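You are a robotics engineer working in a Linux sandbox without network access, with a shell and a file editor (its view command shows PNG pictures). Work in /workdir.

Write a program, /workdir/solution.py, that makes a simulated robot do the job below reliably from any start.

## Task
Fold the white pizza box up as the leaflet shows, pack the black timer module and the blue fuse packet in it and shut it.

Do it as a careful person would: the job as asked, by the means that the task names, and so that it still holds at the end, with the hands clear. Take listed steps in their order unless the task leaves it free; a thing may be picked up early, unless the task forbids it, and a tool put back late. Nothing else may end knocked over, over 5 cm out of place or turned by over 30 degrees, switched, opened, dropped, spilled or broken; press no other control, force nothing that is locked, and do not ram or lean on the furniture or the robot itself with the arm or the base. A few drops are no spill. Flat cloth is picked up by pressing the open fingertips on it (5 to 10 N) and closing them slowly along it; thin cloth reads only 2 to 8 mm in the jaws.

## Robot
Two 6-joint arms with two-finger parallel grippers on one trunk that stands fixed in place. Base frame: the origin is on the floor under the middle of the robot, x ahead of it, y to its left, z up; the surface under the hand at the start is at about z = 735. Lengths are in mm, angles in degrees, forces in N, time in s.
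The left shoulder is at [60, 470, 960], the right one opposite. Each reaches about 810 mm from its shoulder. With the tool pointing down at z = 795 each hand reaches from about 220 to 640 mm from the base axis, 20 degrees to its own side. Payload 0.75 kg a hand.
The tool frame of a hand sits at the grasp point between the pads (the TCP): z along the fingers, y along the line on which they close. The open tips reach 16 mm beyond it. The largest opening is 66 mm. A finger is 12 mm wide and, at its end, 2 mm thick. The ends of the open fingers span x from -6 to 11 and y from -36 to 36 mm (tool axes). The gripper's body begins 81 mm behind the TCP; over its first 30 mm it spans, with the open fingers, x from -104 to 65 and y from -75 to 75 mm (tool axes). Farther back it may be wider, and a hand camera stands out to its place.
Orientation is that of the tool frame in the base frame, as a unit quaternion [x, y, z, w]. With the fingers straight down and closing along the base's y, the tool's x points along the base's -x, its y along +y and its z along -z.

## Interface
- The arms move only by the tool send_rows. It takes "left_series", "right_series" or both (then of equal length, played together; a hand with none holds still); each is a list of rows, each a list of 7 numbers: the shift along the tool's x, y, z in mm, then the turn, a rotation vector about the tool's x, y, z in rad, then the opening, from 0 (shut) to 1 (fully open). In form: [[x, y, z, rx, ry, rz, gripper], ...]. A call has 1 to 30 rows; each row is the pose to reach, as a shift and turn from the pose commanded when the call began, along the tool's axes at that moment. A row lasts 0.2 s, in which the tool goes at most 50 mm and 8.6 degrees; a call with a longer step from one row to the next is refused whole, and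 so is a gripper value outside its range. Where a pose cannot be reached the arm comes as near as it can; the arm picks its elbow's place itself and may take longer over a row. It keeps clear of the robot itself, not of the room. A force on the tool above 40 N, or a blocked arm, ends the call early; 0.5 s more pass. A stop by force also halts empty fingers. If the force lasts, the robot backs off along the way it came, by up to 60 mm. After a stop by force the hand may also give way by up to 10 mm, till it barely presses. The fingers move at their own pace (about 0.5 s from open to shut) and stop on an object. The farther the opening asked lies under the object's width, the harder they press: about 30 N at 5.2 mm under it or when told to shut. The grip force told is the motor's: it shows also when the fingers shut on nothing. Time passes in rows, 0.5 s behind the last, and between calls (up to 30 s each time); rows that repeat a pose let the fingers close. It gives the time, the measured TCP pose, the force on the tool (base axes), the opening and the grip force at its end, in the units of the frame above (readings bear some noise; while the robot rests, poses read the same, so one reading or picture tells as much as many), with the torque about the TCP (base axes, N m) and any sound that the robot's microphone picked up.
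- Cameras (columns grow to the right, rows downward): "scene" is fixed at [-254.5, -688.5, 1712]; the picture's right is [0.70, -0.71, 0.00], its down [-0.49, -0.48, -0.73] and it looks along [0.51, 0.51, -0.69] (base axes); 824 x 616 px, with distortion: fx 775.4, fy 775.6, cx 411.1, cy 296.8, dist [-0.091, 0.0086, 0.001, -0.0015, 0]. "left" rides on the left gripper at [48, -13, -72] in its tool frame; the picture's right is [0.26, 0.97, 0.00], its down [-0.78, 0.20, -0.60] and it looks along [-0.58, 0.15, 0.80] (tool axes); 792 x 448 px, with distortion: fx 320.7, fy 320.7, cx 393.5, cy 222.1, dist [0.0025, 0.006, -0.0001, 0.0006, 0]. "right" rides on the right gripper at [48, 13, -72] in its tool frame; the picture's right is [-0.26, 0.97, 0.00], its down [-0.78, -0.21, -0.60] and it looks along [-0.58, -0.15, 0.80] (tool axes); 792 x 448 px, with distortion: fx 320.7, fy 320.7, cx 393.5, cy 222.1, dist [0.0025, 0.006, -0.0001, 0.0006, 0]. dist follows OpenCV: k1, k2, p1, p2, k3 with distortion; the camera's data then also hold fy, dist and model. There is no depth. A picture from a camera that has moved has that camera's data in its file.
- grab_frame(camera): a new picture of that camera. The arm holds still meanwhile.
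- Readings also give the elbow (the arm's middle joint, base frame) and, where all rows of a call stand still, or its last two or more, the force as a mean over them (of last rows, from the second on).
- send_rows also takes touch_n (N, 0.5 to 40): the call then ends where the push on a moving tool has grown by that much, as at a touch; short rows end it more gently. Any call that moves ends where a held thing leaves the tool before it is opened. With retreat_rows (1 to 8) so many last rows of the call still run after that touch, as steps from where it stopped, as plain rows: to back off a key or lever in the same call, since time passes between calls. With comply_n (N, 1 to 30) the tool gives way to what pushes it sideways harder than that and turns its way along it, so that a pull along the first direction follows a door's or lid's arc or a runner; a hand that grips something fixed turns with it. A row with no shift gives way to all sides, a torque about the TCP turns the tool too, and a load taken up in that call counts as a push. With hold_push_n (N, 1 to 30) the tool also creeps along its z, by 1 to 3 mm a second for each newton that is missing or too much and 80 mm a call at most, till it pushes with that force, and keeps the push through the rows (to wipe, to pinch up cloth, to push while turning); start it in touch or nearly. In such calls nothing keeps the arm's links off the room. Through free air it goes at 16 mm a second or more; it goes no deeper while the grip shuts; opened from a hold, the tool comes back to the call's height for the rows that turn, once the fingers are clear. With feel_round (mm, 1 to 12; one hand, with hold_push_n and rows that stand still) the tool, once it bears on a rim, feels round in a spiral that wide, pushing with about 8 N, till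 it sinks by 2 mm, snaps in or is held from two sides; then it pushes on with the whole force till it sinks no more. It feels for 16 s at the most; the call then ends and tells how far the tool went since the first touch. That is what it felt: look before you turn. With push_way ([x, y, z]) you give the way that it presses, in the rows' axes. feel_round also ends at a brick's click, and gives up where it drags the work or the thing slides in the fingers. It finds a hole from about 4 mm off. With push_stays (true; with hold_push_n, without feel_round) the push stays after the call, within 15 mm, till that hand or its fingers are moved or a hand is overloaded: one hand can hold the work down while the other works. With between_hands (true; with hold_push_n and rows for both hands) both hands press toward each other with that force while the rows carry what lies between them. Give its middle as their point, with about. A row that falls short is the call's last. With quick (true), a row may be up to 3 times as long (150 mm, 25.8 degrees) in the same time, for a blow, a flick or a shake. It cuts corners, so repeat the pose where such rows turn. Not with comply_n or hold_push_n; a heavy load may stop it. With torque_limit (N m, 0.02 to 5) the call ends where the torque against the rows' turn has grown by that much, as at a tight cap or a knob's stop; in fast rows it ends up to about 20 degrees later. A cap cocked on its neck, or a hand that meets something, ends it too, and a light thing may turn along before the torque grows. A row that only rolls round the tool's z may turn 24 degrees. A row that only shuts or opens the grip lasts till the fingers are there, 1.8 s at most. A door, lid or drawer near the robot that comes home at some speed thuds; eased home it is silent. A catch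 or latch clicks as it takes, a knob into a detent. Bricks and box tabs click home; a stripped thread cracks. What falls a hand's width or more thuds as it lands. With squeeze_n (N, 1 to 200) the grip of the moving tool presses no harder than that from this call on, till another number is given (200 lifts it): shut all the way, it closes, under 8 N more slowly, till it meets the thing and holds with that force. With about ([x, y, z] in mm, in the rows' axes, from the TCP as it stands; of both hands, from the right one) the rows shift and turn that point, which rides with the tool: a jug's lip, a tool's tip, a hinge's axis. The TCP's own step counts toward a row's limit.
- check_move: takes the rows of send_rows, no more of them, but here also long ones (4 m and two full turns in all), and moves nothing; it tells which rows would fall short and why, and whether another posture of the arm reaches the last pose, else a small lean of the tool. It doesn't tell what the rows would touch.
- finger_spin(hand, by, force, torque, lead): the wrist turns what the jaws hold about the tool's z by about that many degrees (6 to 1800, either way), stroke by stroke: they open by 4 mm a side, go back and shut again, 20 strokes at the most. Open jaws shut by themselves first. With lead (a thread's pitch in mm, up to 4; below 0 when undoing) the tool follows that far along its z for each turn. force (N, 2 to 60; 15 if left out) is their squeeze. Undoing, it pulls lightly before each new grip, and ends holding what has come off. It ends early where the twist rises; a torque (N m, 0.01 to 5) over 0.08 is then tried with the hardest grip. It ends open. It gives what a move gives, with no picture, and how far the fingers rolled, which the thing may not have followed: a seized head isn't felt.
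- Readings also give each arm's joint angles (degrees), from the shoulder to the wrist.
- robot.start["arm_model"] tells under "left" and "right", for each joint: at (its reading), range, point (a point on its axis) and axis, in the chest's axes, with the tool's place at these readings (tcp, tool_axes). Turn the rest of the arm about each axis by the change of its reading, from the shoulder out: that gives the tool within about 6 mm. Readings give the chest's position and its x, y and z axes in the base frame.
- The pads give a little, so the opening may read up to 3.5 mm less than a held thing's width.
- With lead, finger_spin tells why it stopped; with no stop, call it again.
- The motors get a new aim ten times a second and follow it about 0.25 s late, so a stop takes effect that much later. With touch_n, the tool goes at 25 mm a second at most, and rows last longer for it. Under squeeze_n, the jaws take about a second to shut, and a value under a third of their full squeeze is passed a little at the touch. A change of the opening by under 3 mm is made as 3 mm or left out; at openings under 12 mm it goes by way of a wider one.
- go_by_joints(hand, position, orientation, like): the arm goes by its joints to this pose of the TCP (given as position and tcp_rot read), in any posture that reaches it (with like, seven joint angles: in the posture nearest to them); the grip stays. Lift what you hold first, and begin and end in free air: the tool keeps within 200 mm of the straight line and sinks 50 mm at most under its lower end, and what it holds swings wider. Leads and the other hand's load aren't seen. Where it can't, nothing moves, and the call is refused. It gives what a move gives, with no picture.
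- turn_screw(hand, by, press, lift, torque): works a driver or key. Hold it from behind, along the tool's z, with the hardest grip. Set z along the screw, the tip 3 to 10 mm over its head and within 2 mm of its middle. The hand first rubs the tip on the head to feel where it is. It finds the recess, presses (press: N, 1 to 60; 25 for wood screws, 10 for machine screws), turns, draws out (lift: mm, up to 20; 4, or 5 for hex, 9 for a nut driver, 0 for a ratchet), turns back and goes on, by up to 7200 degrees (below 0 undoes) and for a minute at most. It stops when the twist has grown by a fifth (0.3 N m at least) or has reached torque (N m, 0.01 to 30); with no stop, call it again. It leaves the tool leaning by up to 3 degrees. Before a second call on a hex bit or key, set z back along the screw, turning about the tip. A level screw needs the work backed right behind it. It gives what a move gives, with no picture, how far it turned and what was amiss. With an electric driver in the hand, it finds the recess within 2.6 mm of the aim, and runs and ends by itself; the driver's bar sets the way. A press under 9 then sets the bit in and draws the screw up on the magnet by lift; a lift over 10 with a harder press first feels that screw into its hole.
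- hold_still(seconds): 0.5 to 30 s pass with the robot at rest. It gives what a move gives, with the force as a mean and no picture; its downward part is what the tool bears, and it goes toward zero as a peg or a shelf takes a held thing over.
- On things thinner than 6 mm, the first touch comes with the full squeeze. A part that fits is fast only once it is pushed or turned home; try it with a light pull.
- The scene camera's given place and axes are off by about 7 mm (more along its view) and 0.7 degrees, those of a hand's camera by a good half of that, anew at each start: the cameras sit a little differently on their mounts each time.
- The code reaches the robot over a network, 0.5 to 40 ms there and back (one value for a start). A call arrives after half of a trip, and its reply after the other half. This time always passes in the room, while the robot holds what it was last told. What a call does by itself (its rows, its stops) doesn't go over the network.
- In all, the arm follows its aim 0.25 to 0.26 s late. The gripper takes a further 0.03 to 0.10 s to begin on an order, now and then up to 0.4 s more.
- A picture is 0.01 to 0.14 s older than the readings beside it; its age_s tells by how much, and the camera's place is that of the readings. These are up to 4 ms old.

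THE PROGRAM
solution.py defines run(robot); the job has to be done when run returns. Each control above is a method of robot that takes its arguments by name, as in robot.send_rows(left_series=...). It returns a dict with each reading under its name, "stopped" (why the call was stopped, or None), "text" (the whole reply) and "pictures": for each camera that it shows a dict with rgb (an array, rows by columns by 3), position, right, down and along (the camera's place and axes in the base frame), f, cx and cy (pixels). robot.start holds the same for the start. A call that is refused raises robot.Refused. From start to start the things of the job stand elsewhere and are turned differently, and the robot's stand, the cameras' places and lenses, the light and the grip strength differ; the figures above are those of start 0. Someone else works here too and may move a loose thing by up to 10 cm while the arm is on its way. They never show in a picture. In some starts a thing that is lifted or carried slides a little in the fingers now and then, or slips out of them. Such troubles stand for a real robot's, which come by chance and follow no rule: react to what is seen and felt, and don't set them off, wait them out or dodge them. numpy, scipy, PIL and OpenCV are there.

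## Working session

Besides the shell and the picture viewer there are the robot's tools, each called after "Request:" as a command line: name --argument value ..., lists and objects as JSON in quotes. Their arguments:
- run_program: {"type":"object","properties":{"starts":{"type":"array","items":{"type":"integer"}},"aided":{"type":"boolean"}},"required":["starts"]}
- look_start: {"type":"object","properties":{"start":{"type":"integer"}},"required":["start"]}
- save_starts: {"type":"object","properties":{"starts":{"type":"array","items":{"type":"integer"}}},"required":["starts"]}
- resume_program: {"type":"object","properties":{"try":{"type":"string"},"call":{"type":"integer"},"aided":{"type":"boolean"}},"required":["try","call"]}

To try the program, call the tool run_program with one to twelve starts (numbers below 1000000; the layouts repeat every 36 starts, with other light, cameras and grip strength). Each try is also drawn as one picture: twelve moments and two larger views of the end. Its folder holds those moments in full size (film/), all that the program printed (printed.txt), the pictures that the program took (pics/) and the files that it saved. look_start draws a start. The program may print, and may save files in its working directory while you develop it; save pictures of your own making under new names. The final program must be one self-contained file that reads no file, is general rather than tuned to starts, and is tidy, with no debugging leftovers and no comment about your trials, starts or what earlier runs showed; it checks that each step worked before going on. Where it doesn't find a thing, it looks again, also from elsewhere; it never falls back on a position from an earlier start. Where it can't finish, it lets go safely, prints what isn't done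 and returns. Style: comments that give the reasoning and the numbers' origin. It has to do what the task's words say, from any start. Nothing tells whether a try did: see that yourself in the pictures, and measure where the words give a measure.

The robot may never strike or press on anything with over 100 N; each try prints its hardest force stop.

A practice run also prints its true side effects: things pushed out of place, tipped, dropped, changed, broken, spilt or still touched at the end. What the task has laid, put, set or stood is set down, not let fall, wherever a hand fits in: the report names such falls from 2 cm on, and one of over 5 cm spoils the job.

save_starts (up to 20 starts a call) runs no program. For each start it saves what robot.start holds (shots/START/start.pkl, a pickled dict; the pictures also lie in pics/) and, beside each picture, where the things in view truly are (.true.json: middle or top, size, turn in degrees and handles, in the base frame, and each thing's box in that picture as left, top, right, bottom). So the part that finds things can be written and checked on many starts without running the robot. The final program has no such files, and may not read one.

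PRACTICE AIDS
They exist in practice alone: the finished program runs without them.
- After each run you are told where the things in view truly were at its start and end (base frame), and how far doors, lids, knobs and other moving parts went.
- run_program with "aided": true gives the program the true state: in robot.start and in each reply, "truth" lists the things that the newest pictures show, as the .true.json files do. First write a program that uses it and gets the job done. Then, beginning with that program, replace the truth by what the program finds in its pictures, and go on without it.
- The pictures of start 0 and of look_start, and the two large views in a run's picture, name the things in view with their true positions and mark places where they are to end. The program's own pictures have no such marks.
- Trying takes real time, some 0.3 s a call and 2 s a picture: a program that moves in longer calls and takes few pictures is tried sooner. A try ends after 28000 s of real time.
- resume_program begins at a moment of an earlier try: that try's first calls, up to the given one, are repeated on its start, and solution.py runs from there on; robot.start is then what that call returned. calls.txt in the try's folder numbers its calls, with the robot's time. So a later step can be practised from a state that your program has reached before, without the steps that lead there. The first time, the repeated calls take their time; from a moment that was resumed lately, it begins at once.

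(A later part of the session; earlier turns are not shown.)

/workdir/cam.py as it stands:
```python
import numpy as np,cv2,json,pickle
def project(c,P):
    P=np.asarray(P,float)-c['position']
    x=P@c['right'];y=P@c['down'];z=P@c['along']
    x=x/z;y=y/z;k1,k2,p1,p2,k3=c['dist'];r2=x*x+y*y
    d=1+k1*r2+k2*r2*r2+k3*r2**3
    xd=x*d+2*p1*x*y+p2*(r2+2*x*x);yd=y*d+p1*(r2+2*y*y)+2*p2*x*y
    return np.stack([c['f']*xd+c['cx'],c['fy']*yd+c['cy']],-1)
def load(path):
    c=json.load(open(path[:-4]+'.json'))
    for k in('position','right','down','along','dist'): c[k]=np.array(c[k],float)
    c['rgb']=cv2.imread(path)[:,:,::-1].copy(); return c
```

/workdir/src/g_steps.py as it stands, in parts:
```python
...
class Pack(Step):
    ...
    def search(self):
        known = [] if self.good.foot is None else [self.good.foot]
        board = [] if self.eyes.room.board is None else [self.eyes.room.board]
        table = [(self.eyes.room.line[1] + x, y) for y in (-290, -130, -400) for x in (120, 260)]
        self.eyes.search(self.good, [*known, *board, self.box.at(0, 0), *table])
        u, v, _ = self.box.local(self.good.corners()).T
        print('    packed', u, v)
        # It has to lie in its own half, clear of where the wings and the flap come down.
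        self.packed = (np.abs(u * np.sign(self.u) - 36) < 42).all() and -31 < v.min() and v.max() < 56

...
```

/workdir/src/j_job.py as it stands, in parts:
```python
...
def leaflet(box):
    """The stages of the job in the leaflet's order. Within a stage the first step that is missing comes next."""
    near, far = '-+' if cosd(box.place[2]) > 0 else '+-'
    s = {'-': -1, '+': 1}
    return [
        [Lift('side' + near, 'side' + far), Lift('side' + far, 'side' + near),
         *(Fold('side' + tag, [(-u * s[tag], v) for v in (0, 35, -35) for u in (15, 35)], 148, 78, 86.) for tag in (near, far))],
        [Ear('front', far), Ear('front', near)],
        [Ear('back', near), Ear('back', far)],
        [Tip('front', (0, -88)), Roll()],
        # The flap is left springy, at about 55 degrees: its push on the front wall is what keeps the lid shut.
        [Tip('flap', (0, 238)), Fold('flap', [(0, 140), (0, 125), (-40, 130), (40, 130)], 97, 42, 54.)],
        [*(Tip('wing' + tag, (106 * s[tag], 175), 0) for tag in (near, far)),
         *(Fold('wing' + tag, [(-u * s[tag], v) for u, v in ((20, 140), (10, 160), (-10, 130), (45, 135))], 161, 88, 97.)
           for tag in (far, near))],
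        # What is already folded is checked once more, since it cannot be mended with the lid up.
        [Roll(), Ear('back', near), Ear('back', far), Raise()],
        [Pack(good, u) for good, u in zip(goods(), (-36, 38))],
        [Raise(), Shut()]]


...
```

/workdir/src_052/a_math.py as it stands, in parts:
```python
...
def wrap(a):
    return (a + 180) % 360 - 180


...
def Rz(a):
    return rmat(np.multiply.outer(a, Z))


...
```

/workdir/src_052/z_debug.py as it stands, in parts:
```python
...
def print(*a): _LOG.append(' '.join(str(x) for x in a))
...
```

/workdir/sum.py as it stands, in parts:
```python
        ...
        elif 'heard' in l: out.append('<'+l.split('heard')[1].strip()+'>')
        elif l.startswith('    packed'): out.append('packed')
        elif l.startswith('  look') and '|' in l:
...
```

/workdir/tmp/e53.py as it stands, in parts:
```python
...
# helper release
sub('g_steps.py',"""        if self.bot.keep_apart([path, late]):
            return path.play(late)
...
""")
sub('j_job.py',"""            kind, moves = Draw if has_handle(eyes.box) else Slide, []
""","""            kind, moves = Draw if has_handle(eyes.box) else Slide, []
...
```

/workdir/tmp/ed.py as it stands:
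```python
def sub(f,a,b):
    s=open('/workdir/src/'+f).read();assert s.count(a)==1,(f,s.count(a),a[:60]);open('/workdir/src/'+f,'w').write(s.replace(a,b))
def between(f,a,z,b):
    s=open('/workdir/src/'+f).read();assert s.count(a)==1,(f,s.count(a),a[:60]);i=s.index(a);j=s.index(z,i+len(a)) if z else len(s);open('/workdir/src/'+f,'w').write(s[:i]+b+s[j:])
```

```bash
cd /workdir && cat > tmp/t45.py <<'EOF'
from lib import *
for d in sorted(glob.glob(f'/workdir/runs/{sys.argv[1]}*')):
    rec=pickle.load(open(d+'/rec.pkl','rb'));T={};out={}
    for i,(k,kw,r) in enumerate(rec,1):
        t={e['name']:e for e in r.get('truth') or []};T.update(t)
        for n in('black timer module','blue fuse packet'):
            if n in t and 'white pizza box' in t:
                b=t['white pizza box'];loc=(np.array(t[n]['centre'])-b['centre'])@Rz(b['yaw']);out[n[:9]]=(i,loc,round(wrap(t[n]['yaw']-b['yaw'])))
    P=[np.array([float(x) for x in re.findall(r'-?\d+\.?\d*',l)]).reshape(2,4).mean(1) for l in open(d+'/log.txt') if l.startswith('    packed')]
    print(d[-7:],out,[p for p in P if abs(p).max()<100])
EOF
./py tmp/t45.py 052; grep -h "find" runs/052_start{3,10,11}/log.txt
```

```text
start10 {'black tim': (509, array([-39.2,   8.3,  10. ]), 0), 'blue fuse': (509, array([35.8,  9.6, 10. ]), 0)} [array([-42.8,   8.7]), array([36.4,  9.7])]
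start11 {'black tim': (482, array([-39.2,  11.3,  10. ]), 1), 'blue fuse': (482, array([38.8,  9.7, 10. ]), 0)} [array([-43.8,   9.8]), array([38.4,  8.9])]
start12 {'black tim': (616, array([-35.4,   9.5,  10. ]), 0), 'blue fuse': (616, array([37.9, 12.7, 10. ]), 90)} [array([-34.1,  10.3]), array([38.9, 11.9])]
start13 {'black tim': (567, array([-37.2,   8.4,  10. ]), 91), 'blue fuse': (567, array([36.8,  9.6, 10. ]), 91)} [array([-37.5,   7.1]), array([38.8, 11.3])]
start14 {'black tim': (538, array([-39.2,  10.3,  10. ]), -180), 'blue fuse': (538, array([38.8, 10.7, 10. ]), -180)} [array([-43.4,   9.4]), array([37. ,  8.5])]
_start2 {'black tim': (609, array([-36.4,  10.3,  10. ]), -91), 'blue fuse': (609, array([37.8,  9.3, 10. ]), -180)} [array([-38.8,  10.8]), array([38.8,  8.7])]
start28 {'black tim': (566, array([-35. ,   9.1,  10. ]), 0), 'blue fuse': (566, array([31.3,  9. , 10. ]), 0)} [array([-39.2,   8.3]), array([33.9, 10.6])]
_start3 {'black tim': (538, array([-37.2,   9.4,  10. ]), -180), 'blue fuse': (538, array([36.8,  9.6, 10. ]), -179)} [array([-40.5,   9.3]), array([36.8, 10. ])]
_start7 {'black tim': (535, array([-34.9,   8.6,  10. ]), -90), 'blue fuse': (535, array([38.2,  8.3, 10. ]), -90)} [array([-37.5,   8.5]), array([38.7,  9.1])]
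_start8 {'black tim': (615, array([-35.4,  11.4,  10. ]), 91), 'blue fuse': (615, array([36.8,  8.8, 10. ]), 0)} [array([-38.4,  10.4]), array([37.5, 10.1])]
    find timer module 2.5 [ 455.9 -309.3  749. ] 7
    find timer module 2.1 [ 455.7 -310.   749. ] 6
    find timer module 4.9 [322.2 -30.2 749. ] 180
    find fuse packet 0.7 [ 446.4 -228.9  749. ] 6
    find fuse packet 1.6 [ 448.1 -230.8  749. ] 6
    find fuse packet 1.0 [399.3 -29.1 749. ] 180
    find timer module 5.6 [ 380.9 -225.9  749. ] 148
    find timer module 1.5 [ 380.4 -227.6  749. ] 148
    find timer module 5.8 [315.4 -32.9 749. ] 178
    find fuse packet 3.0 [ 339.6 -292.5  749. ] 148
    find fuse packet 1.4 [ 339.1 -296.9  749. ] 148
    find fuse packet 1.0 [395.  -31.7 749. ] 180
    find timer module 4.7 [ 388.1 -255.4  749. ] 34
    find timer module 2.4 [ 389.1 -255.3  749. ] 34
    find timer module 6.3 [319.1 -54.2 749. ] 180
    find fuse packet 1.1 [ 434.  -322.6  749. ] 34
    find fuse packet 1.2 [ 433.8 -322.2  749. ] 34
    find fuse packet 1.2 [401.2 -56.  749. ] 180
```

```bash
cd /workdir && time OMP_NUM_THREADS=1 ./py tmp/t5.py 052_2 052_14 052_28 052_8 2>&1 | cut -c1-260
```

```text
== 052_2 [459.2  40.7   9.4] 264 [ 444. -224.]
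  Slide(14)->[420  40 -20] 
  Slide(14)->[380  40 -50] 
  Slide(10)->[380  40 -80] 
  Slide(9)->[ 380   20 -100] liftside-=18r liftside+=20l foldside-=9l foldside+=11r earfrontear+=5r earfrontear-=8l earbackear-=6l earbackear+=10r tipfront=5r 
  Draw(18)->[ 420   60 -120] rollfront=-2l 
  Draw(10)->[ 420  120 -160] 
  Draw(17)->[ 400  140 -200] tipflap=17l foldflap=7r tipwing-=4l 
  Draw(4)->[ 340  140 -150] tipwing+=20l foldwing+=7r 
  Draw(15)->[ 340  140 -180] 
  Draw(10)->[ 360  140 -190] 
  Draw(3)->[ 400  100 -210] foldwing-=11r 
  Draw(13)->[ 460   60 -250] 
  Draw(5)->[ 440    0 -310] 
  Draw(13)->[ 400  -40 -330] raiseback=8l packtimermod=13r packfusepack=4r shutlid=8l [37 s]
== 052_14 [446.   80.2  11.4] 270 [ 380. -300.]
  Slide(12)->[440  80 -20] 
  Slide(12)->[420  40 -40] 
  Slide(5)->[380   0 -70] liftside-=12r liftside+=16l foldside-=10l foldside+=7r earfrontear+=9r 
  Draw(18)->[ 380    0 -100] earfrontear-=10l earbackear-=4l earbackear+=12r tipfront=5r 
  Draw(18)->[ 380   40 -130] rollfront=-0l 
  Draw(8)->[ 400  140 -200] tipflap=17l foldflap=7r tipwing-=4l 
  Draw(4)->[ 340  140 -150] tipwing+=20l foldwing+=7r 
  Draw(8)->[ 340  100 -190] 
  Draw(-1)->[ 360   80 -200] foldwing-=10r 
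  Draw(-1)->[ 340   80 -190] raiseback=9r 
  Draw(-1)->[ 340   60 -200] 
  Draw(-2)->[ 400  -20 -240] packtimermod=11r packfusepack=5r 
  Draw(9)->[ 380   20 -220] 
  Draw(13)->[ 380    0 -180] shutlid=19r [53 s]
== 052_28 [391.1 117.9 167.8] 221 [ 376. -256.]
  Slide(11)->[400 120 200] 
  Slide(13)->[380 120 220] liftside+=12l liftside-=6r 
  Slide(12)->[380 100 220] foldside+=0r foldside-=6l earfrontear-=13l 
  Draw(13)->[400 120 200] earfrontear+=9l earbackear+=4r 
  Draw(17)->[380 140 220] 
  Draw(1)->[360 140 230] 
  Draw(5)->[360 140 270] earbackear-=2l 
  Draw(5)->[360 140 280] 
  Draw(2)->[380 120 310] tipfront=8l 
  Draw(17)->[380  20 320] rollfront=1r 
  Draw(8)->[380 -60 360] 
  Draw(13)->[400 -80 370] tipflap=9r foldflap=7l tipwing+=4r 
  Draw(13)->[380 -80 360] 
  Draw(4)->[320 -40 330] tipwing-=18r 
  Draw(15)->[300 -40 290] foldwing-=9l 
  Draw(12)->[320 -40 350] 
  Draw(7)->[320 -40 360] 
  Draw(3)->[340 -60 370] foldwing+=7l raiseback=9l packtimermod=17r packfusepack=10r shutlid=10l [37 s]
== 052_8 [441.   47.4  -2.5] 322 [ 450. -220.]
  Slide(11)->[440  40 -40] 
  Slide(10)->[400  20 -70] liftside-=7r liftside+=13l foldside-=9l foldside+=6r earfrontear+=10r 
  Draw(9)->[400  40 -20] 
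  Draw(13)->[400  20   0] earfrontear-=13r earbackear-=15l 
  Draw(13)->[420  80  40] earbackear+=10l 
  Draw(13)->[400  60 -10] tipfront=9l 
  Draw(17)->[400  20 -10] rollfront=-2r 
  Draw(11)->[460 -40  30] tipflap=8r foldflap=5l 
  Draw(13)->[400 -40 -30] tipwing-=8r 
  Draw(13)->[ 400  140 -150] tipwing+=13l foldwing+=4r 
  Draw(22)->[ 440  120 -220] foldwing-=11r 
  Draw(7)->[ 460   20 -300] 
  Draw(11)->[ 400  -40 -330] raiseback=8l packtimermod=13r packfusepack=4r shutlid=8l [50 s]
real	1m43.945s
user	2m52.564s
sys	0m4.:00s
```

```bash
cd /workdir/tmp && python3 - <<'EOF'
from ed import *
sub('g_steps.py',"(np.abs(u * np.sign(self.u) - 36) < 42).all() and -31 < v.min() and v.max() < 56","(np.abs(u * np.sign(self.u) - 37) < 45).all() and -35 < v.min() and v.max() < 58")
sub('j_job.py',"(-36, 38)","(-33, 39)")
EOF
cd .. && sed -i "s/        elif l.startswith('    packed'): out.append('packed')/        elif l.startswith('    find') and float(l.split()[3])>10: out.append('nofind')/" sum.py && ./mk.sh
```

```text
(no output)
```

Request:
run_program --starts '[51,52,54,55,56,57,58,60,61,62]' --aided true

```text
start 51: the program ran to its end; ended at 1517 s after 652 calls; force stops 0; side effects: none; picture: runs/053_start51/film.png
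truly, at the start (base frame, mm): white pizza box middle [442.0, 26.0, 736.0], turned -2.0 degrees; black timer module middle [535.0, -235.0, 752.0], turned -88.0 degrees; white pizza box inside top [442.0, 28.0, 738.0], turned -2.0 degrees; blue fuse packet middle [455.0, -238.0, 752.0], turned -88.0 degrees; white pizza box left side middle [329.0, 31.0, 736.0], turned to 0.0 degrees (shut 90.0, open 0.0); white pizza box left back ear middle [333.0, 114.0, 736.0], turned to 0.0 degrees (shut 90.0, open 0.0); white pizza box back wall middle [445.0, 110.0, 736.0], turned to -0.0 degrees (shut 90.0, open 0.0); white pizza box left front ear middle [325.0, -54.0, 736.0], turned to -0.0 degrees (shut 90.0, open 0.0); white pizza box left lid wing middle [346.0, 195.0, 736.0], turned to 0.0 degrees (shut 90.0, open 0.0); white pizza box front wall middle [438.0, -57.0, 736.0], turned to -0.0 degrees (shut 90.0, open 0.0); white pizza box lid middle [449.0, 188.0, 736.0], turned to -0.0 degrees (shut 90.0, open 0.0); white pizza box wall top middle [437.0, -82.0, 736.0], turned to -0.0 degrees (shut 90.0, open 0.0); white pizza box inner wall middle [436.0, -106.0, 736.0], turned to 0.0 degrees (shut 90.0, open 0.0); white pizza box right side middle [555.0, 22.0, 736.0], turned to 0.0 degrees (shut 90.0, open 0.0); white pizza box right back ear middle [558.0, 104.0, 736.0], turned to 0.0 degrees (shut 90.0, open 0.0); white pizza box lid flap middle [452.0, 261.0, 736.0], turned to 0.0 degrees (shut 90.0, open 0.0)
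truly, at the end (base frame, mm): white pizza box inside top [361.0, 41.0, 738.0], turned 160.0 degrees; white pizza box wall top middle [381.0, 97.0, 780.0], turned to 87.6 degrees (shut 90.0, open 0.0); white pizza box lid middle [359.0, 36.0, 776.0], turned to 96.0 degrees (shut 90.0, open 0.0); white pizza box front wall middle [383.0, 100.0, 758.0], turned to 89.3 degrees (shut 90.0, open 0.0); white pizza box inner wall middle [380.0, 94.0, 759.0], turned to 91.5 degrees (shut 90.0, open 0.0); white pizza box lid flap middle [379.0, 89.0, 756.0], turned to 83.4 degrees (shut 90.0, open 0.0); white pizza box right lid wing middle [280.0, 66.0, 760.0], turned to 97.5 degrees (shut 90.0, open 0.0); white pizza box right side middle [276.0, 73.0, 758.0], turned to 91.2 degrees (shut 90.0, open 0.0); white pizza box left lid wing middle [440.0, 9.0, 760.0], turned to 97.6 degrees (shut 90.0, open 0.0); white pizza box back wall middle [341.0, -17.0, 758.0], turned to 87.3 degrees (shut 90.0, open 0.0); white pizza box left side middle [448.0, 11.0, 758.0], turned to 90.4 degrees (shut 90.0, open 0.0); small goods board middle [490.0, -236.0, 739.0], turned -88.0 degrees
truly, parts that move: white pizza box left side turns from 90 (shut) to 0 (open) degrees: 0 at the start, 0 to 145.1 on the way, 90.4 at the end; white pizza box left back ear turns from 90 (shut) to 0 (open) degrees: 0 at the start, -25.4 to 152.6 on the way, 89.4 at the end; white pizza box back wall turns from 90 (shut) to 0 (open) degrees: -0 at the start, -1.4 to 90.6 on the way, 87.3 at the end; white pizza box left front ear turns from 90 (shut) to 0 (open) degrees: -0 at the start, -25.4 to 146.4 on the way, 89.6 at the end; white pizza box left lid wing turns from 90 (shut) to 0 (open) degrees: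 0 at the start, 0 to 165.4 on the way, 97.6 at the end; white pizza box front wall turns from 90 (shut) to 0 (open) degrees: -0 at the start, -0.1 to 90.9 on the way, 89.3 at the end; white pizza box lid turns from 90 (shut) to 0 (open) degrees: -0 at the start, -0.2 to 96 on the way, 96 at the end; white pizza box wall top turns from 90 (shut) to 0 (open) degrees: -0 at the start, -0 to 93.7 on the way, 87.6 at the end

start 52: the program ran to its end; ended at 1428 s after 637 calls; force stops 0; side effects: ship fuses was dropped, not set down; blue fuse packet was let fall 6 cm into its place; picture: runs/053_start52/film.png
truly, at the start (base frame, mm): white pizza box middle [471.0, 52.0, 736.0], turned -25.0 degrees; black timer module middle [366.0, -232.0, 752.0], turned 95.0 degrees; white pizza box inside top [472.0, 54.0, 738.0], turned -25.0 degrees; blue fuse packet middle [446.0, -226.0, 752.0], turned 95.0 degrees; small goods board middle [411.0, -229.0, 739.0], turned 95.0 degrees; white pizza box inner wall middle [416.0, -68.0, 736.0], turned to 0.0 degrees (shut 90.0, open 0.0); white pizza box wall top middle [426.0, -46.0, 736.0], turned to -0.0 degrees (shut 90.0, open 0.0); white pizza box left front ear middle [333.0, 22.0, 736.0], turned to -0.0 degrees (shut 90.0, open 0.0); white pizza box left side middle [368.0, 99.0, 736.0], turned to 0.0 degrees (shut 90.0, open 0.0); white pizza box front wall middle [436.0, -24.0, 736.0], turned to -0.0 degrees (shut 90.0, open 0.0); white pizza box right front ear middle [538.0, -73.0, 736.0], turned to -0.0 degrees (shut 90.0, open 0.0); white pizza box left back ear middle [403.0, 174.0, 736.0], turned to 0.0 degrees (shut 90.0, open 0.0); white pizza box left lid wing middle [446.0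, 244.0, 736.0], turned to 0.0 degrees (shut 90.0, open 0.0); white pizza box back wall middle [506.0, 128.0, 736.0], turned to -0.0 degrees (shut 90.0, open 0.0); white pizza box right side middle [574.0, 5.0, 736.0], turned to 0.0 degrees (shut 90.0, open 0.0); white pizza box lid middle [539.0, 199.0, 736.0], turned to -0.0 degrees (shut 90.0, open 0.0)
truly, at the end (base frame, mm): white pizza box middle [350.0, -70.0, 736.0], turned -10.0 degrees; white pizza box inside top [350.0, -69.0, 738.0], turned -10.0 degrees; white pizza box wall top middle [340.0, -128.0, 780.0], turned to 86.5 degrees (shut 90.0, open 0.0); white pizza box lid middle [351.0, -63.0, 776.0], turned to 96.0 degrees (shut 90.0, open 0.0); white pizza box inner wall middle [341.0, -124.0, 759.0], turned to 92.5 degrees (shut 90.0, open 0.0); white pizza box front wall middle [339.0, -131.0, 758.0], turned to 89.3 degrees (shut 90.0, open 0.0); white pizza box lid flap middle [341.0, -120.0, 756.0], turned to 83.5 degrees (shut 90.0, open 0.0); white pizza box left lid wing middle [266.0, -50.0, 760.0], turned to 90.5 degrees (shut 90.0, open 0.0); white pizza box left side middle [260.0, -54.0, 758.0], turned to 90.9 degrees (shut 90.0, open 0.0); white pizza box left back ear middle [295.0, -1.0, 758.0], turned to 89.4 degrees (shut 90.0, open 0.0); white pizza box back wall middle [361.0, -9.0, 758.0], turned to 87.3 degrees (shut 90.0, open 0.0); white pizza box right lid wing middle [435.0, -80.0, 760.0], turned to 97.4 degrees (shut 90.0, open 0.0); white pizza box right side middle [440.0, -86.0, 758.0], turned to 89.8 degrees (shut 90.0, open 0.0); small goods board middle [411.0, -229.0, 739.0], turned 95.0 degrees
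truly, parts that move: white pizza box inner wall turns from 90 (shut) to 0 (open) degrees: 0 at the start, -0.2 to 109.2 on the way, 92.5 at the end; white pizza box wall top turns from 90 (shut) to 0 (open) degrees: -0 at the start, -0.1 to 92.9 on the way, 86.5 at the end; white pizza box left front ear turns from 90 (shut) to 0 (open) degrees: -0 at the start, -21.3 to 146.7 on the way, 89.6 at the end; white pizza box left side turns from 90 (shut) to 0 (open) degrees: 0 at the start, 0 to 143.6 on the way, 90.9 at the end; white pizza box front wall turns from 90 (shut) to 0 (open) degrees: -0 at the start, -0.1 to 91.1 on the way, 89.3 at the end; white pizza box right front ear turns from 90 (shut) to 0 (open) degrees: -0 at the start, -10.1 to 146.3 on the way, 89.5 at the end; white pizza box left back ear turns from 90 (shut) to 0 (open) degrees: 0 at the start, -21.3 to 151.9 on the way, 89.4 at the end; white pizza box left lid wing turns from 90 (shut) to 0 (open) degrees: 0 at the start, 0 to 154.2 on the way, 90.5 at the end

start 54: the program ran to its end; ended at 1401 s after 614 calls; force stops 0; side effects: black timer module was let fall 4 cm into its place; picture: runs/053_start54/film.png
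truly, at the start (base frame, mm): white pizza box middle [337.0, 38.0, 736.0], turned -23.0 degrees; black timer module middle [378.0, -262.0, 752.0], turned -33.0 degrees; white pizza box inside top [338.0, 40.0, 738.0], turned -23.0 degrees; blue fuse packet middle [334.0, -329.0, 752.0], turned -33.0 degrees; white pizza box back wall middle [369.0, 115.0, 736.0], turned to -0.0 degrees (shut 90.0, open 0.0); white pizza box front wall middle [305.0, -39.0, 736.0], turned to -0.0 degrees (shut 90.0, open 0.0); white pizza box right side middle [442.0, -6.0, 736.0], turned to 0.0 degrees (shut 90.0, open 0.0); white pizza box left side middle [233.0, 82.0, 736.0], turned to 0.0 degrees (shut 90.0, open 0.0); white pizza box wall top middle [296.0, -62.0, 736.0], turned to -0.0 degrees (shut 90.0, open 0.0); white pizza box right back ear middle [473.0, 71.0, 736.0], turned to 0.0 degrees (shut 90.0, open 0.0); white pizza box left back ear middle [265.0, 158.0, 736.0], turned to 0.0 degrees (shut 90.0, open 0.0); white pizza box lid middle [399.0, 187.0, 736.0], turned to -0.0 degrees (shut 90.0, open 0.0); white pizza box inner wall middle [286.0, -84.0, 736.0], turned to 0.0 degrees (shut 90.0, open 0.0); white pizza box right front ear middle [409.0, -84.0, 736.0], turned to -0.0 degrees (shut 90.0, open 0.0); white pizza box right lid wing middle [495.0, 150.0, 736.0], turned to 0.0 degrees (shut 90.0, open 0.0); white pizza box left lid wing middle [306.0, 229.0, 736.0], turned to 0.0 degrees (shut 90.0, open 0.0)
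truly, at the end (base frame, mm): white pizza box middle [322.0, -58.0, 736.0], turned -10.0 degrees; black timer module middle [341.0, -146.0, 743.0], turned -10.0 degrees; white pizza box inside top [322.0, -56.0, 738.0], turned -10.0 degrees; blue fuse packet middle [334.0, -329.0, 752.0], turned -33.0 degrees; white pizza box lid flap middle [355.0, 125.0, 848.0], turned to 52.2 degrees (shut 90.0, open 0.0); white pizza box wall top middle [312.0, -115.0, 780.0], turned to 85.1 degrees (shut 90.0, open 0.0); white pizza box front wall middle [311.0, -119.0, 758.0], turned to 89.3 degrees (shut 90.0, open 0.0); white pizza box inner wall middle [312.0, -112.0, 759.0], turned to 93.9 degrees (shut 90.0, open 0.0); white pizza box left side middle [233.0, -41.0, 758.0], turned to 91.6 degrees (shut 90.0, open 0.0); white pizza box lid middle [347.0, 82.0, 795.0], turned to 5.5 degrees (shut 90.0, open 0.0); white pizza box right lid wing middle [429.0, 60.0, 809.0], turned to 101.7 degrees (shut 90.0, open 0.0); white pizza box left lid wing middle [264.0, 90.0, 809.0], turned to 102.9 degrees (shut 90.0, open 0.0); white pizza box right front ear middle [375.0, -127.0, 759.0], turned to 89.5 degrees (shut 90.0, open 0.0); white pizza box left back ear middle [267.0, 12.0, 757.0], turned to 89.1 degrees (shut 90.0, open 0.0); white pizza box right side middle [413.0, -74.0, 758.0], turned to 88.8 degrees (shut 90.0, open 0.0); white pizza box back wall middle [336.0, 21.0, 748.0], turned to 33.0 degrees (shut 90.0, open 0.0)
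truly, parts that move: white pizza box back wall turns from 90 (shut) to 0 (open) degrees: -0 at the start, -4.3 to 79.4 on the way, 33 at the end; white pizza box front wall turns from 90 (shut) to 0 (open) degrees: -0 at the start, -0.1 to 91.1 on the way, 89.3 at the end; white pizza box right side turns from 90 (shut) to 0 (open) degrees: 0 at the start, 0 to 143.3 on the way, 88.8 at the end; white pizza box left side turns from 90 (shut) to 0 (open) degrees: 0 at the start, 0 to 139.8 on the way, 91.6 at the end; white pizza box wall top turns from 90 (shut) to 0 (open) degrees: -0 at the start, -0 to 85.2 on the way, 85.1 at the end; white pizza box right back ear turns from 90 (shut) to 0 (open) degrees: 0 at the start, -20.6 to 152.7 on the way, 88.6 at the end; white pizza box left back ear turns from 90 (shut) to 0 (open) degrees: 0 at the start, -12.2 to 151.1 on the way, 89.1 at the end; white pizza box lid turns from 90 (shut) to 0 (open) degrees: -0 at the start, -0 to 17.7 on the way, 5.5 at the end
 ~~~~~~~~^^^^^^^^^^^^^^^^^^^^^^^^^^^^^^^^
  File "solution.py", line 2128, in finish
    raise Trouble(f'this step did not work: {step}')
<run_path>.Trouble: this step did not work: pack timer module

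start 55: the program ran to its end; ended at 1522 s after 660 calls; force stops 0; side effects: none; picture: runs/053_start55/film.png
truly, at the start (base frame, mm): white pizza box middle [473.0, 16.0, 736.0], turned -1.0 degrees; black timer module middle [518.0, -222.0, 752.0], turned -96.0 degrees; white pizza box inside top [473.0, 18.0, 738.0], turned -1.0 degrees; blue fuse packet middle [439.0, -213.0, 752.0], turned -96.0 degrees; small goods board middle [473.0, -217.0, 739.0], turned -96.0 degrees; white pizza box left back ear middle [361.0, 100.0, 736.0], turned to 0.0 degrees (shut 90.0, open 0.0); white pizza box left side middle [359.0, 18.0, 736.0], turned to 0.0 degrees (shut 90.0, open 0.0); white pizza box left front ear middle [358.0, -67.0, 736.0], turned to -0.0 degrees (shut 90.0, open 0.0); white pizza box left lid wing middle [373.0, 182.0, 736.0], turned to 0.0 degrees (shut 90.0, open 0.0); white pizza box inner wall middle [470.0, -117.0, 736.0], turned to 0.0 degrees (shut 90.0, open 0.0); white pizza box back wall middle [474.0, 99.0, 736.0], turned to -0.0 degrees (shut 90.0, open 0.0); white pizza box wall top middle [471.0, -92.0, 736.0], turned to -0.0 degrees (shut 90.0, open 0.0); white pizza box front wall middle [471.0, -67.0, 736.0], turned to -0.0 degrees (shut 90.0, open 0.0); white pizza box lid middle [475.0, 177.0, 736.0], turned to -0.0 degrees (shut 90.0, open 0.0); white pizza box lid flap middle [477.0, 251.0, 736.0], turned to 0.0 degrees (shut 90.0, open 0.0); white pizza box right back ear middle [587.0, 97.0, 736.0], turned to 0.0 degrees (shut 90.0, open 0.0)
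truly, at the end (base frame, mm): white pizza box middle [365.0, -70.0, 736.0], turned 0.0 degrees; white pizza box inside top [365.0, -68.0, 738.0], turned 0.0 degrees; white pizza box wall top middle [365.0, -129.0, 780.0], turned to 81.4 degrees (shut 90.0, open 0.0); white pizza box left front ear middle [301.0, -128.0, 758.0], turned to 89.5 degrees (shut 90.0, open 0.0); white pizza box lid middle [365.0, -63.0, 776.0], turned to 96.0 degrees (shut 90.0, open 0.0); white pizza box left lid wing middle [280.0, -65.0, 760.0], turned to 96.7 degrees (shut 90.0, open 0.0); white pizza box inner wall middle [365.0, -125.0, 759.0], turned to 97.5 degrees (shut 90.0, open 0.0); white pizza box front wall middle [365.0, -132.0, 758.0], turned to 89.4 degrees (shut 90.0, open 0.0); white pizza box left side middle [274.0, -70.0, 758.0], turned to 89.7 degrees (shut 90.0, open 0.0); white pizza box lid flap middle [365.0, -120.0, 756.0], turned to 83.6 degrees (shut 90.0, open 0.0); white pizza box left back ear middle [298.0, -12.0, 758.0], turned to 89.8 degrees (shut 90.0, open 0.0); white pizza box back wall middle [365.0, -7.0, 758.0], turned to 87.4 degrees (shut 90.0, open 0.0); white pizza box right side middle [457.0, -70.0, 758.0], turned to 89.7 degrees (shut 90.0, open 0.0); small goods board middle [473.0, -218.0, 739.0], turned -96.0 degrees
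truly, parts that move: white pizza box left back ear turns from 90 (shut) to 0 (open) degrees: 0 at the start, -21 to 152.5 on the way, 89.8 at the end; white pizza box left side turns from 90 (shut) to 0 (open) degrees: 0 at the start, 0 to 143.5 on the way, 89.7 at the end; white pizza box left front ear turns from 90 (shut) to 0 (open) degrees: -0 at the start, -21.1 to 146.3 on the way, 89.5 at the end; white pizza box left lid wing turns from 90 (shut) to 0 (open) degrees: 0 at the start, 0 to 164 on the way, 96.7 at the end; white pizza box inner wall turns from 90 (shut) to 0 (open) degrees: 0 at the start, 0 to 120 on the way, 97.5 at the end; white pizza box back wall turns from 90 (shut) to 0 (open) degrees: -0 at the start, -2.3 to 90.6 on the way, 87.4 at the end; white pizza box wall top turns from 90 (shut) to 0 (open) degrees: -0 at the start, -0.1 to 81.7 on the way, 81.4 at the end; white pizza box front wall turns from 90 (shut) to 0 (open) degrees: -0 at the start, -0.1 to 92 on the way, 89.4 at the end

start 56: the program ran to its end; ended at 1398 s after 646 calls; force stops 0; side effects: none; picture: runs/053_start56/film.png
truly, at the start (base frame, mm): white pizza box middle [474.0, -34.0, 736.0], turned 16.0 degrees; black timer module middle [369.0, -241.0, 752.0], turned 18.0 degrees; white pizza box inside top [473.0, -32.0, 738.0], turned 16.0 degrees; blue fuse packet middle [394.0, -317.0, 752.0], turned 18.0 degrees; white pizza box left back ear middle [343.0, 16.0, 736.0], turned to 0.0 degrees (shut 90.0, open 0.0); white pizza box left lid wing middle [331.0, 97.0, 736.0], turned to 0.0 degrees (shut 90.0, open 0.0); white pizza box left side middle [365.0, -64.0, 736.0], turned to 0.0 degrees (shut 90.0, open 0.0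); small goods board middle [383.0, -284.0, 739.0], turned 18.0 degrees; white pizza box back wall middle [451.0, 47.0, 736.0], turned to -0.0 degrees (shut 90.0, open 0.0); yellow towel middle [609.0, -437.0, 759.0], its own corners [[627.0, -353.0, 738.0], [683.0, -443.0, 740.0], [641.0, -587.0, 748.0], [632.0, -372.0, 775.0]], 24% lying open; white pizza box lid middle [430.0, 122.0, 736.0], turned to -0.0 degrees (shut 90.0, open 0.0); white pizza box left front ear middle [388.0, -146.0, 736.0], turned to -0.0 degrees (shut 90.0, open 0.0); white pizza box lid flap middle [411.0, 193.0, 736.0], turned to 0.0 degrees (shut 90.0, open 0.0); white pizza box inner wall middle [509.0, -161.0, 736.0], turned to 0.0 degrees (shut 90.0, open 0.0); white pizza box front wall middle [496.0, -114.0, 736.0], turned to -0.0 degrees (shut 90.0, open 0.0); white pizza box wall top middle [503.0, -138.0, 736.0], turned to -0.0 degrees (shut 90.0, open 0.0)
truly, at the end (base frame, mm): white pizza box middle [381.0, -36.0, 736.0], turned 1.0 degrees; black timer module middle [352.0, -95.0, 790.0], turned 8.0 degrees; white pizza box inside top [381.0, -35.0, 738.0], turned 1.0 degrees; blue fuse packet middle [389.0, -318.0, 752.0], turned 22.0 degrees; white pizza box lid flap middle [378.0, 134.0, 862.0], turned to 54.8 degrees (shut 90.0, open 0.0); white pizza box lid middle [378.0, 97.0, 805.0], turned to 4.0 degrees (shut 90.0, open 0.0); white pizza box left lid wing middle [292.0, 86.0, 818.0], turned to 92.5 degrees (shut 90.0, open 0.0); white pizza box right lid wing middle [464.0, 90.0, 818.0], turned to 94.5 degrees (shut 90.0, open 0.0); white pizza box back wall middle [380.0, 41.0, 751.0], turned to 41.4 degrees (shut 90.0, open 0.0); white pizza box left back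 ear middle [313.0, 21.0, 757.0], turned to 89.2 degrees (shut 90.0, open 0.0); white pizza box right back ear middle [447.0, 24.0, 758.0], turned to 89.1 degrees (shut 90.0, open 0.0); white pizza box wall top middle [382.0, -95.0, 780.0], turned to 82.0 degrees (shut 90.0, open 0.0); white pizza box inner wall middle [382.0, -91.0, 759.0], turned to 97.0 degrees (shut 90.0, open 0.0); white pizza box front wall middle [383.0, -98.0, 758.0], turned to 89.4 degrees (shut 90.0, open 0.0); white pizza box left side middle [290.0, -38.0, 758.0], turned to 91.1 degrees (shut 90.0, open 0.0); white pizza box left front ear middle [318.0, -96.0, 757.0], turned to 89.6 degrees (shut 90.0, open 0.0)
truly, parts that move: white pizza box left back ear turns from 90 (shut) to 0 (open) degrees: 0 at the start, -8.3 to 152.1 on the way, 89.2 at the end; white pizza box left lid wing turns from 90 (shut) to 0 (open) degrees: 0 at the start, 0 to 156.7 on the way, 92.5 at the end; white pizza box left side turns from 90 (shut) to 0 (open) degrees: 0 at the start, 0 to 138 on the way, 91.1 at the end; white pizza box back wall turns from 90 (shut) to 0 (open) degrees: -0 at the start, -1.5 to 83.1 on the way, 41.4 at the end; white pizza box lid turns from 90 (shut) to 0 (open) degrees: -0 at the start, -0.2 to 15.4 on the way, 4 at the end; white pizza box left front ear turns from 90 (shut) to 0 (open) degrees: -0 at the start, -8.3 to 145.6 on the way, 89.6 at the end; white pizza box lid flap turns from 90 (shut) to 0 (open) degrees: 0 at the start, -0.1 to 94.3 on the way, 54.8 at the end; white pizza box inner wall turns from 90 (shut) to 0 (open) degrees: 0 at the start, 0 to 110.3 on the way, 97 at the end
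 ~~~~~~~~^^^^^^^^^^^^^^^^^^^^^^^^^^^^^^^^
  File "solution.py", line 2128, in finish
    raise Trouble(f'this step did not work: {step}')
<run_path>.Trouble: this step did not work: pack timer module

start 57: the program ran to its end; ended at 1592 s after 705 calls; force stops 0; side effects: blue fuse packet was let fall 5 cm into its place; picture: runs/053_start57/film.png
truly, at the start (base frame, mm): white pizza box middle [441.0, 102.0, 736.0], turned 33.0 degrees; black timer module middle [383.0, -293.0, 752.0], turned 153.0 degrees; white pizza box inside top [440.0, 103.0, 738.0], turned 33.0 degrees; blue fuse packet middle [420.0, -222.0, 752.0], turned 153.0 degrees; white pizza box left back ear middle [301.0, 109.0, 736.0], turned to 0.0 degrees (shut 90.0, open 0.0); white pizza box left side middle [346.0, 39.0, 736.0], turned to 0.0 degrees (shut 90.0, open 0.0); white pizza box back wall middle [395.0, 171.0, 736.0], turned to -0.0 degrees (shut 90.0, open 0.0); white pizza box left lid wing middle [265.0, 182.0, 736.0], turned to 0.0 degrees (shut 90.0, open 0.0); white pizza box lid middle [353.0, 236.0, 736.0], turned to -0.0 degrees (shut 90.0, open 0.0); small goods board middle [404.0, -253.0, 739.0], turned 153.0 degrees; white pizza box left front ear middle [393.0, -32.0, 736.0], turned to -0.0 degrees (shut 90.0, open 0.0); white pizza box front wall middle [487.0, 32.0, 736.0], turned to -0.0 degrees (shut 90.0, open 0.0); white pizza box wall top middle [500.0, 11.0, 736.0], turned to -0.0 degrees (shut 90.0, open 0.0); white pizza box lid flap middle [312.0, 298.0, 736.0], turned to 0.0 degrees (shut 90.0, open 0.0); white pizza box right back ear middle [490.0, 232.0, 736.0], turned to 0.0 degrees (shut 90.0, open 0.0); white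 pizza box right side middle [536.0, 164.0, 736.0], turned to 0.0 degrees (shut 90.0, open 0.0)
truly, at the end (base frame, mm): white pizza box middle [371.0, -58.0, 736.0], turned -16.0 degrees; black timer module middle [341.0, -42.0, 746.0], turned 164.0 degrees; white pizza box inside top [372.0, -56.0, 738.0], turned -16.0 degrees; blue fuse packet middle [419.0, -155.0, 743.0], turned 164.0 degrees; white pizza box lid flap middle [419.0, 108.0, 861.0], turned to 51.9 degrees (shut 90.0, open 0.0); white pizza box left lid wing middle [323.0, 87.0, 817.0], turned to 92.9 degrees (shut 90.0, open 0.0); white pizza box lid middle [409.0, 72.0, 804.0], turned to 5.2 degrees (shut 90.0, open 0.0); white pizza box right lid wing middle [487.0, 40.0, 817.0], turned to 101.6 degrees (shut 90.0, open 0.0); white pizza box wall top middle [355.0, -114.0, 781.0], turned to 73.8 degrees (shut 90.0, open 0.0); white pizza box front wall middle [354.0, -117.0, 758.0], turned to 89.6 degrees (shut 90.0, open 0.0); white pizza box inner wall middle [356.0, -110.0, 760.0], turned to 104.9 degrees (shut 90.0, open 0.0); white pizza box left back ear middle [323.0, 17.0, 758.0], turned to 89.3 degrees (shut 90.0, open 0.0); white pizza box left front ear middle [294.0, -96.0, 758.0], turned to 89.6 degrees (shut 90.0, open 0.0); white pizza box back wall middle [393.0, 18.0, 750.0], turned to 39.8 degrees (shut 90.0, open 0.0); small goods board middle [397.0, -281.0, 739.0], turned 157.0 degrees; white pizza box right side middle [460.0, -83.0, 758.0], turned to 89.0 degrees (shut 90.0, open 0.0)
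truly, parts that move: white pizza box left back ear turns from 90 (shut) to 0 (open) degrees: 0 at the start, -8.2 to 152.7 on the way, 89.3 at the end; white pizza box left side turns from 90 (shut) to 0 (open) degrees: 0 at the start, 0 to 137.8 on the way, 90.7 at the end; white pizza box back wall turns from 90 (shut) to 0 (open) degrees: -0 at the start, -2.3 to 85.1 on the way, 39.8 at the end; white pizza box left lid wing turns from 90 (shut) to 0 (open) degrees: 0 at the start, 0 to 157.4 on the way, 92.9 at the end; white pizza box lid turns from 90 (shut) to 0 (open) degrees: -0 at the start, -0.2 to 17.4 on the way, 5.2 at the end; white pizza box left front ear turns from 90 (shut) to 0 (open) degrees: -0 at the start, -8.2 to 145.9 on the way, 89.6 at the end; white pizza box front wall turns from 90 (shut) to 0 (open) degrees: -0 at the start, -0.1 to 92 on the way, 89.6 at the end; white pizza box wall top turns from 90 (shut) to 0 (open) degrees: -0 at the start, -0 to 80.7 on the way, 73.8 at the end
  ~~~~~~~~^^^^^^^^^^^^^^^^^^^^^^^^^^^^^^^^
  File "solution.py", line 2128, in finish
    raise Trouble(f'this step did not work: {step}')
<run_path>.Trouble: this step did not work: pack fuse packet

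start 58: the program ran to its end; ended at 1730 s after 766 calls; force stops 1, the hardest at 42 N; side effects: none; picture: runs/053_start58/film.png
truly, at the start (base frame, mm): white pizza box middle [461.0, 88.0, 736.0], turned -13.0 degrees; black timer module middle [484.0, -227.0, 752.0], turned -48.0 degrees; white pizza box inside top [462.0, 90.0, 738.0], turned -13.0 degrees; blue fuse packet middle [425.0, -281.0, 752.0], turned -48.0 degrees; small goods board middle [451.0, -257.0, 739.0], turned -48.0 degrees; white pizza box left side middle [351.0, 114.0, 736.0], turned to 0.0 degrees (shut 90.0, open 0.0); white pizza box left front ear middle [332.0, 30.0, 736.0], turned to -0.0 degrees (shut 90.0, open 0.0); white pizza box front wall middle [443.0, 7.0, 736.0], turned to -0.0 degrees (shut 90.0, open 0.0); white pizza box left back ear middle [370.0, 194.0, 736.0], turned to 0.0 degrees (shut 90.0, open 0.0); white pizza box wall top middle [437.0, -17.0, 736.0], turned to -0.0 degrees (shut 90.0, open 0.0); white pizza box inner wall middle [432.0, -41.0, 736.0], turned to 0.0 degrees (shut 90.0, open 0.0); white pizza box back wall middle [480.0, 169.0, 736.0], turned to -0.0 degrees (shut 90.0, open 0.0); white pizza box left lid wing middle [398.0, 271.0, 736.0], turned to 0.0 degrees (shut 90.0, open 0.0); yellow towel middle [659.0, -387.0, 759.0], its own corners [[677.0, -303.0, 738.0], [733.0, -393.0, 740.0], [691.0, -537.0, 748.0], [682.0, -322.0, 775.0]], 24% lying open; white pizza box right side middle [572.0, 63.0, 736.0], turned to 0.0 degrees (shut 90.0, open 0.0); white pizza box right front ear middle [552.0, -20.0, 736.0], turned to -0.0 degrees (shut 90.0, open 0.0)
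truly, at the end (base frame, mm): white pizza box middle [399.0, 49.0, 736.0], turned 163.0 degrees; white pizza box inside top [398.0, 47.0, 738.0], turned 163.0 degrees; white pizza box wall top middle [416.0, 105.0, 780.0], turned to 89.0 degrees (shut 90.0, open 0.0); white pizza box right front ear middle [355.0, 124.0, 758.0], turned to 89.5 degrees (shut 90.0, open 0.0); white pizza box lid middle [397.0, 42.0, 776.0], turned to 95.9 degrees (shut 90.0, open 0.0); white pizza box inner wall middle [415.0, 101.0, 759.0], turned to 90.0 degrees (shut 90.0, open 0.0); white pizza box front wall middle [417.0, 108.0, 758.0], turned to 89.3 degrees (shut 90.0, open 0.0); white pizza box lid flap middle [414.0, 97.0, 756.0], turned to 83.5 degrees (shut 90.0, open 0.0); white pizza box right lid wing middle [315.0, 70.0, 760.0], turned to 92.7 degrees (shut 90.0, open 0.0); white pizza box right side middle [312.0, 76.0, 758.0], turned to 90.0 degrees (shut 90.0, open 0.0); white pizza box right back ear middle [317.0, 13.0, 758.0], turned to 89.4 degrees (shut 90.0, open 0.0); white pizza box back wall middle [380.0, -11.0, 758.0], turned to 87.3 degrees (shut 90.0, open 0.0); white pizza box left side middle [486.0, 22.0, 758.0], turned to 89.8 degrees (shut 90.0, open 0.0); small goods board middle [452.0, -264.0, 739.0], turned -45.0 degrees; box leaflet middle [789.0, 102.0, 868.0], turned -102.0 degrees
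truly, parts that move: white pizza box left side turns from 90 (shut) to 0 (open) degrees: 0 at the start, 0 to 141 on the way, 89.8 at the end; white pizza box left front ear turns from 90 (shut) to 0 (open) degrees: -0 at the start, -14.3 to 146.2 on the way, 89.5 at the end; white pizza box front wall turns from 90 (shut) to 0 (open) degrees: -0 at the start, -1.9 to 90.7 on the way, 89.3 at the end; white pizza box left back ear turns from 90 (shut) to 0 (open) degrees: 0 at the start, -14.3 to 153.1 on the way, 89.5 at the end; white pizza box wall top turns from 90 (shut) to 0 (open) degrees: -0 at the start, -0 to 93.1 on the way, 89 at the end; white pizza box inner wall turns from 90 (shut) to 0 (open) degrees: 0 at the start, 0 to 109.1 on the way, 90 at the end; white pizza box back wall turns from 90 (shut) to 0 (open) degrees: -0 at the start, -2.8 to 90.6 on the way, 87.3 at the end; white pizza box left lid wing turns from 90 (shut) to 0 (open) degrees: 0 at the start, 0 to 164.7 on the way, 96.9 at the end

start 60: the program ran to its end; ended at 1476 s after 634 calls; force stops 0; side effects: none; picture: runs/053_start60/film.png
truly, at the start (base frame, mm): white pizza box middle [410.0, 40.0, 736.0], turned -12.0 degrees; black timer module middle [401.0, -249.0, 752.0], turned -50.0 degrees; white pizza box inside top [411.0, 42.0, 738.0], turned -12.0 degrees; blue fuse packet middle [340.0, -301.0, 752.0], turned -50.0 degrees; white pizza box left back ear middle [316.0, 144.0, 736.0], turned to 0.0 degrees (shut 90.0, open 0.0); white pizza box left side middle [300.0, 63.0, 736.0], turned to 0.0 degrees (shut 90.0, open 0.0); white pizza box back wall middle [427.0, 122.0, 736.0], turned to -0.0 degrees (shut 90.0, open 0.0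); white pizza box left lid wing middle [343.0, 221.0, 736.0], turned to 0.0 degrees (shut 90.0, open 0.0); small goods board middle [367.0, -278.0, 739.0], turned -50.0 degrees; white pizza box left front ear middle [283.0, -21.0, 736.0], turned to -0.0 degrees (shut 90.0, open 0.0); white pizza box lid middle [443.0, 198.0, 736.0], turned to -0.0 degrees (shut 90.0, open 0.0); white pizza box front wall middle [394.0, -41.0, 736.0], turned to -0.0 degrees (shut 90.0, open 0.0); yellow towel middle [609.0, -437.0, 759.0], its own corners [[627.0, -353.0, 738.0], [683.0, -443.0, 740.0], [641.0, -587.0, 748.0], [632.0, -372.0, 775.0]], 24% lying open; white pizza box wall top middle [389.0, -66.0, 736.0], turned to -0.0 degrees (shut 90.0, open 0.0); white pizza box inner wall middle [384.0, -90.0, 736.0], turned to 0.0 degrees (shut 90.0, open 0.0); white pizza box right back ear middle [538.0, 99.0, 736.0], turned to 0.0 degrees (shut 90.0, open 0.0)
truly, at the end (base frame, mm): white pizza box middle [351.0, -59.0, 736.0], turned -9.0 degrees; white pizza box inside top [351.0, -58.0, 738.0], turned -9.0 degrees; white pizza box wall top middle [341.0, -117.0, 780.0], turned to 87.6 degrees (shut 90.0, open 0.0); white pizza box left front ear middle [278.0, -107.0, 758.0], turned to 89.5 degrees (shut 90.0, open 0.0); white pizza box left side middle [260.0, -45.0, 758.0], turned to 89.7 degrees (shut 90.0, open 0.0); white pizza box left lid wing middle [268.0, -41.0, 760.0], turned to 97.9 degrees (shut 90.0, open 0.0); white pizza box front wall middle [341.0, -120.0, 758.0], turned to 89.3 degrees (shut 90.0, open 0.0); white pizza box inner wall middle [342.0, -113.0, 759.0], turned to 91.4 degrees (shut 90.0, open 0.0); white pizza box lid middle [352.0,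 -53.0, 776.0], turned to 96.0 degrees (shut 90.0, open 0.0); white pizza box lid flap middle [343.0, -109.0, 756.0], turned to 83.5 degrees (shut 90.0, open 0.0); white pizza box left back ear middle [294.0, 9.0, 758.0], turned to 89.6 degrees (shut 90.0, open 0.0); white pizza box back wall middle [361.0, 2.0, 758.0], turned to 87.4 degrees (shut 90.0, open 0.0); white pizza box right side middle [441.0, -74.0, 758.0], turned to 89.7 degrees (shut 90.0, open 0.0); small goods board middle [367.0, -278.0, 739.0], turned -50.0 degrees
truly, parts that move: white pizza box left back ear turns from 90 (shut) to 0 (open) degrees: 0 at the start, -21.2 to 152.7 on the way, 89.6 at the end; white pizza box left side turns from 90 (shut) to 0 (open) degrees: 0 at the start, 0 to 143.5 on the way, 89.7 at the end; white pizza box back wall turns from 90 (shut) to 0 (open) degrees: -0 at the start, -1.4 to 90.6 on the way, 87.4 at the end; white pizza box left lid wing turns from 90 (shut) to 0 (open) degrees: 0 at the start, 0 to 165.4 on the way, 97.9 at the end; white pizza box left front ear turns from 90 (shut) to 0 (open) degrees: -0 at the start, -21.2 to 146.2 on the way, 89.5 at the end; white pizza box lid turns from 90 (shut) to 0 (open) degrees: -0 at the start, -0.1 to 96 on the way, 96 at the end; white pizza box front wall turns from 90 (shut) to 0 (open) degrees: -0 at the start, -0.2 to 91.2 on the way, 89.3 at the end; white pizza box wall top turns from 90 (shut) to 0 (open) degrees: -0 at the start, -0 to 87.7 on the way, 87.6 at the end

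start 61: the program ran to its end; ended at 1810 s after 799 calls; force stops 0; side effects: none; picture: runs/053_start61/film.png
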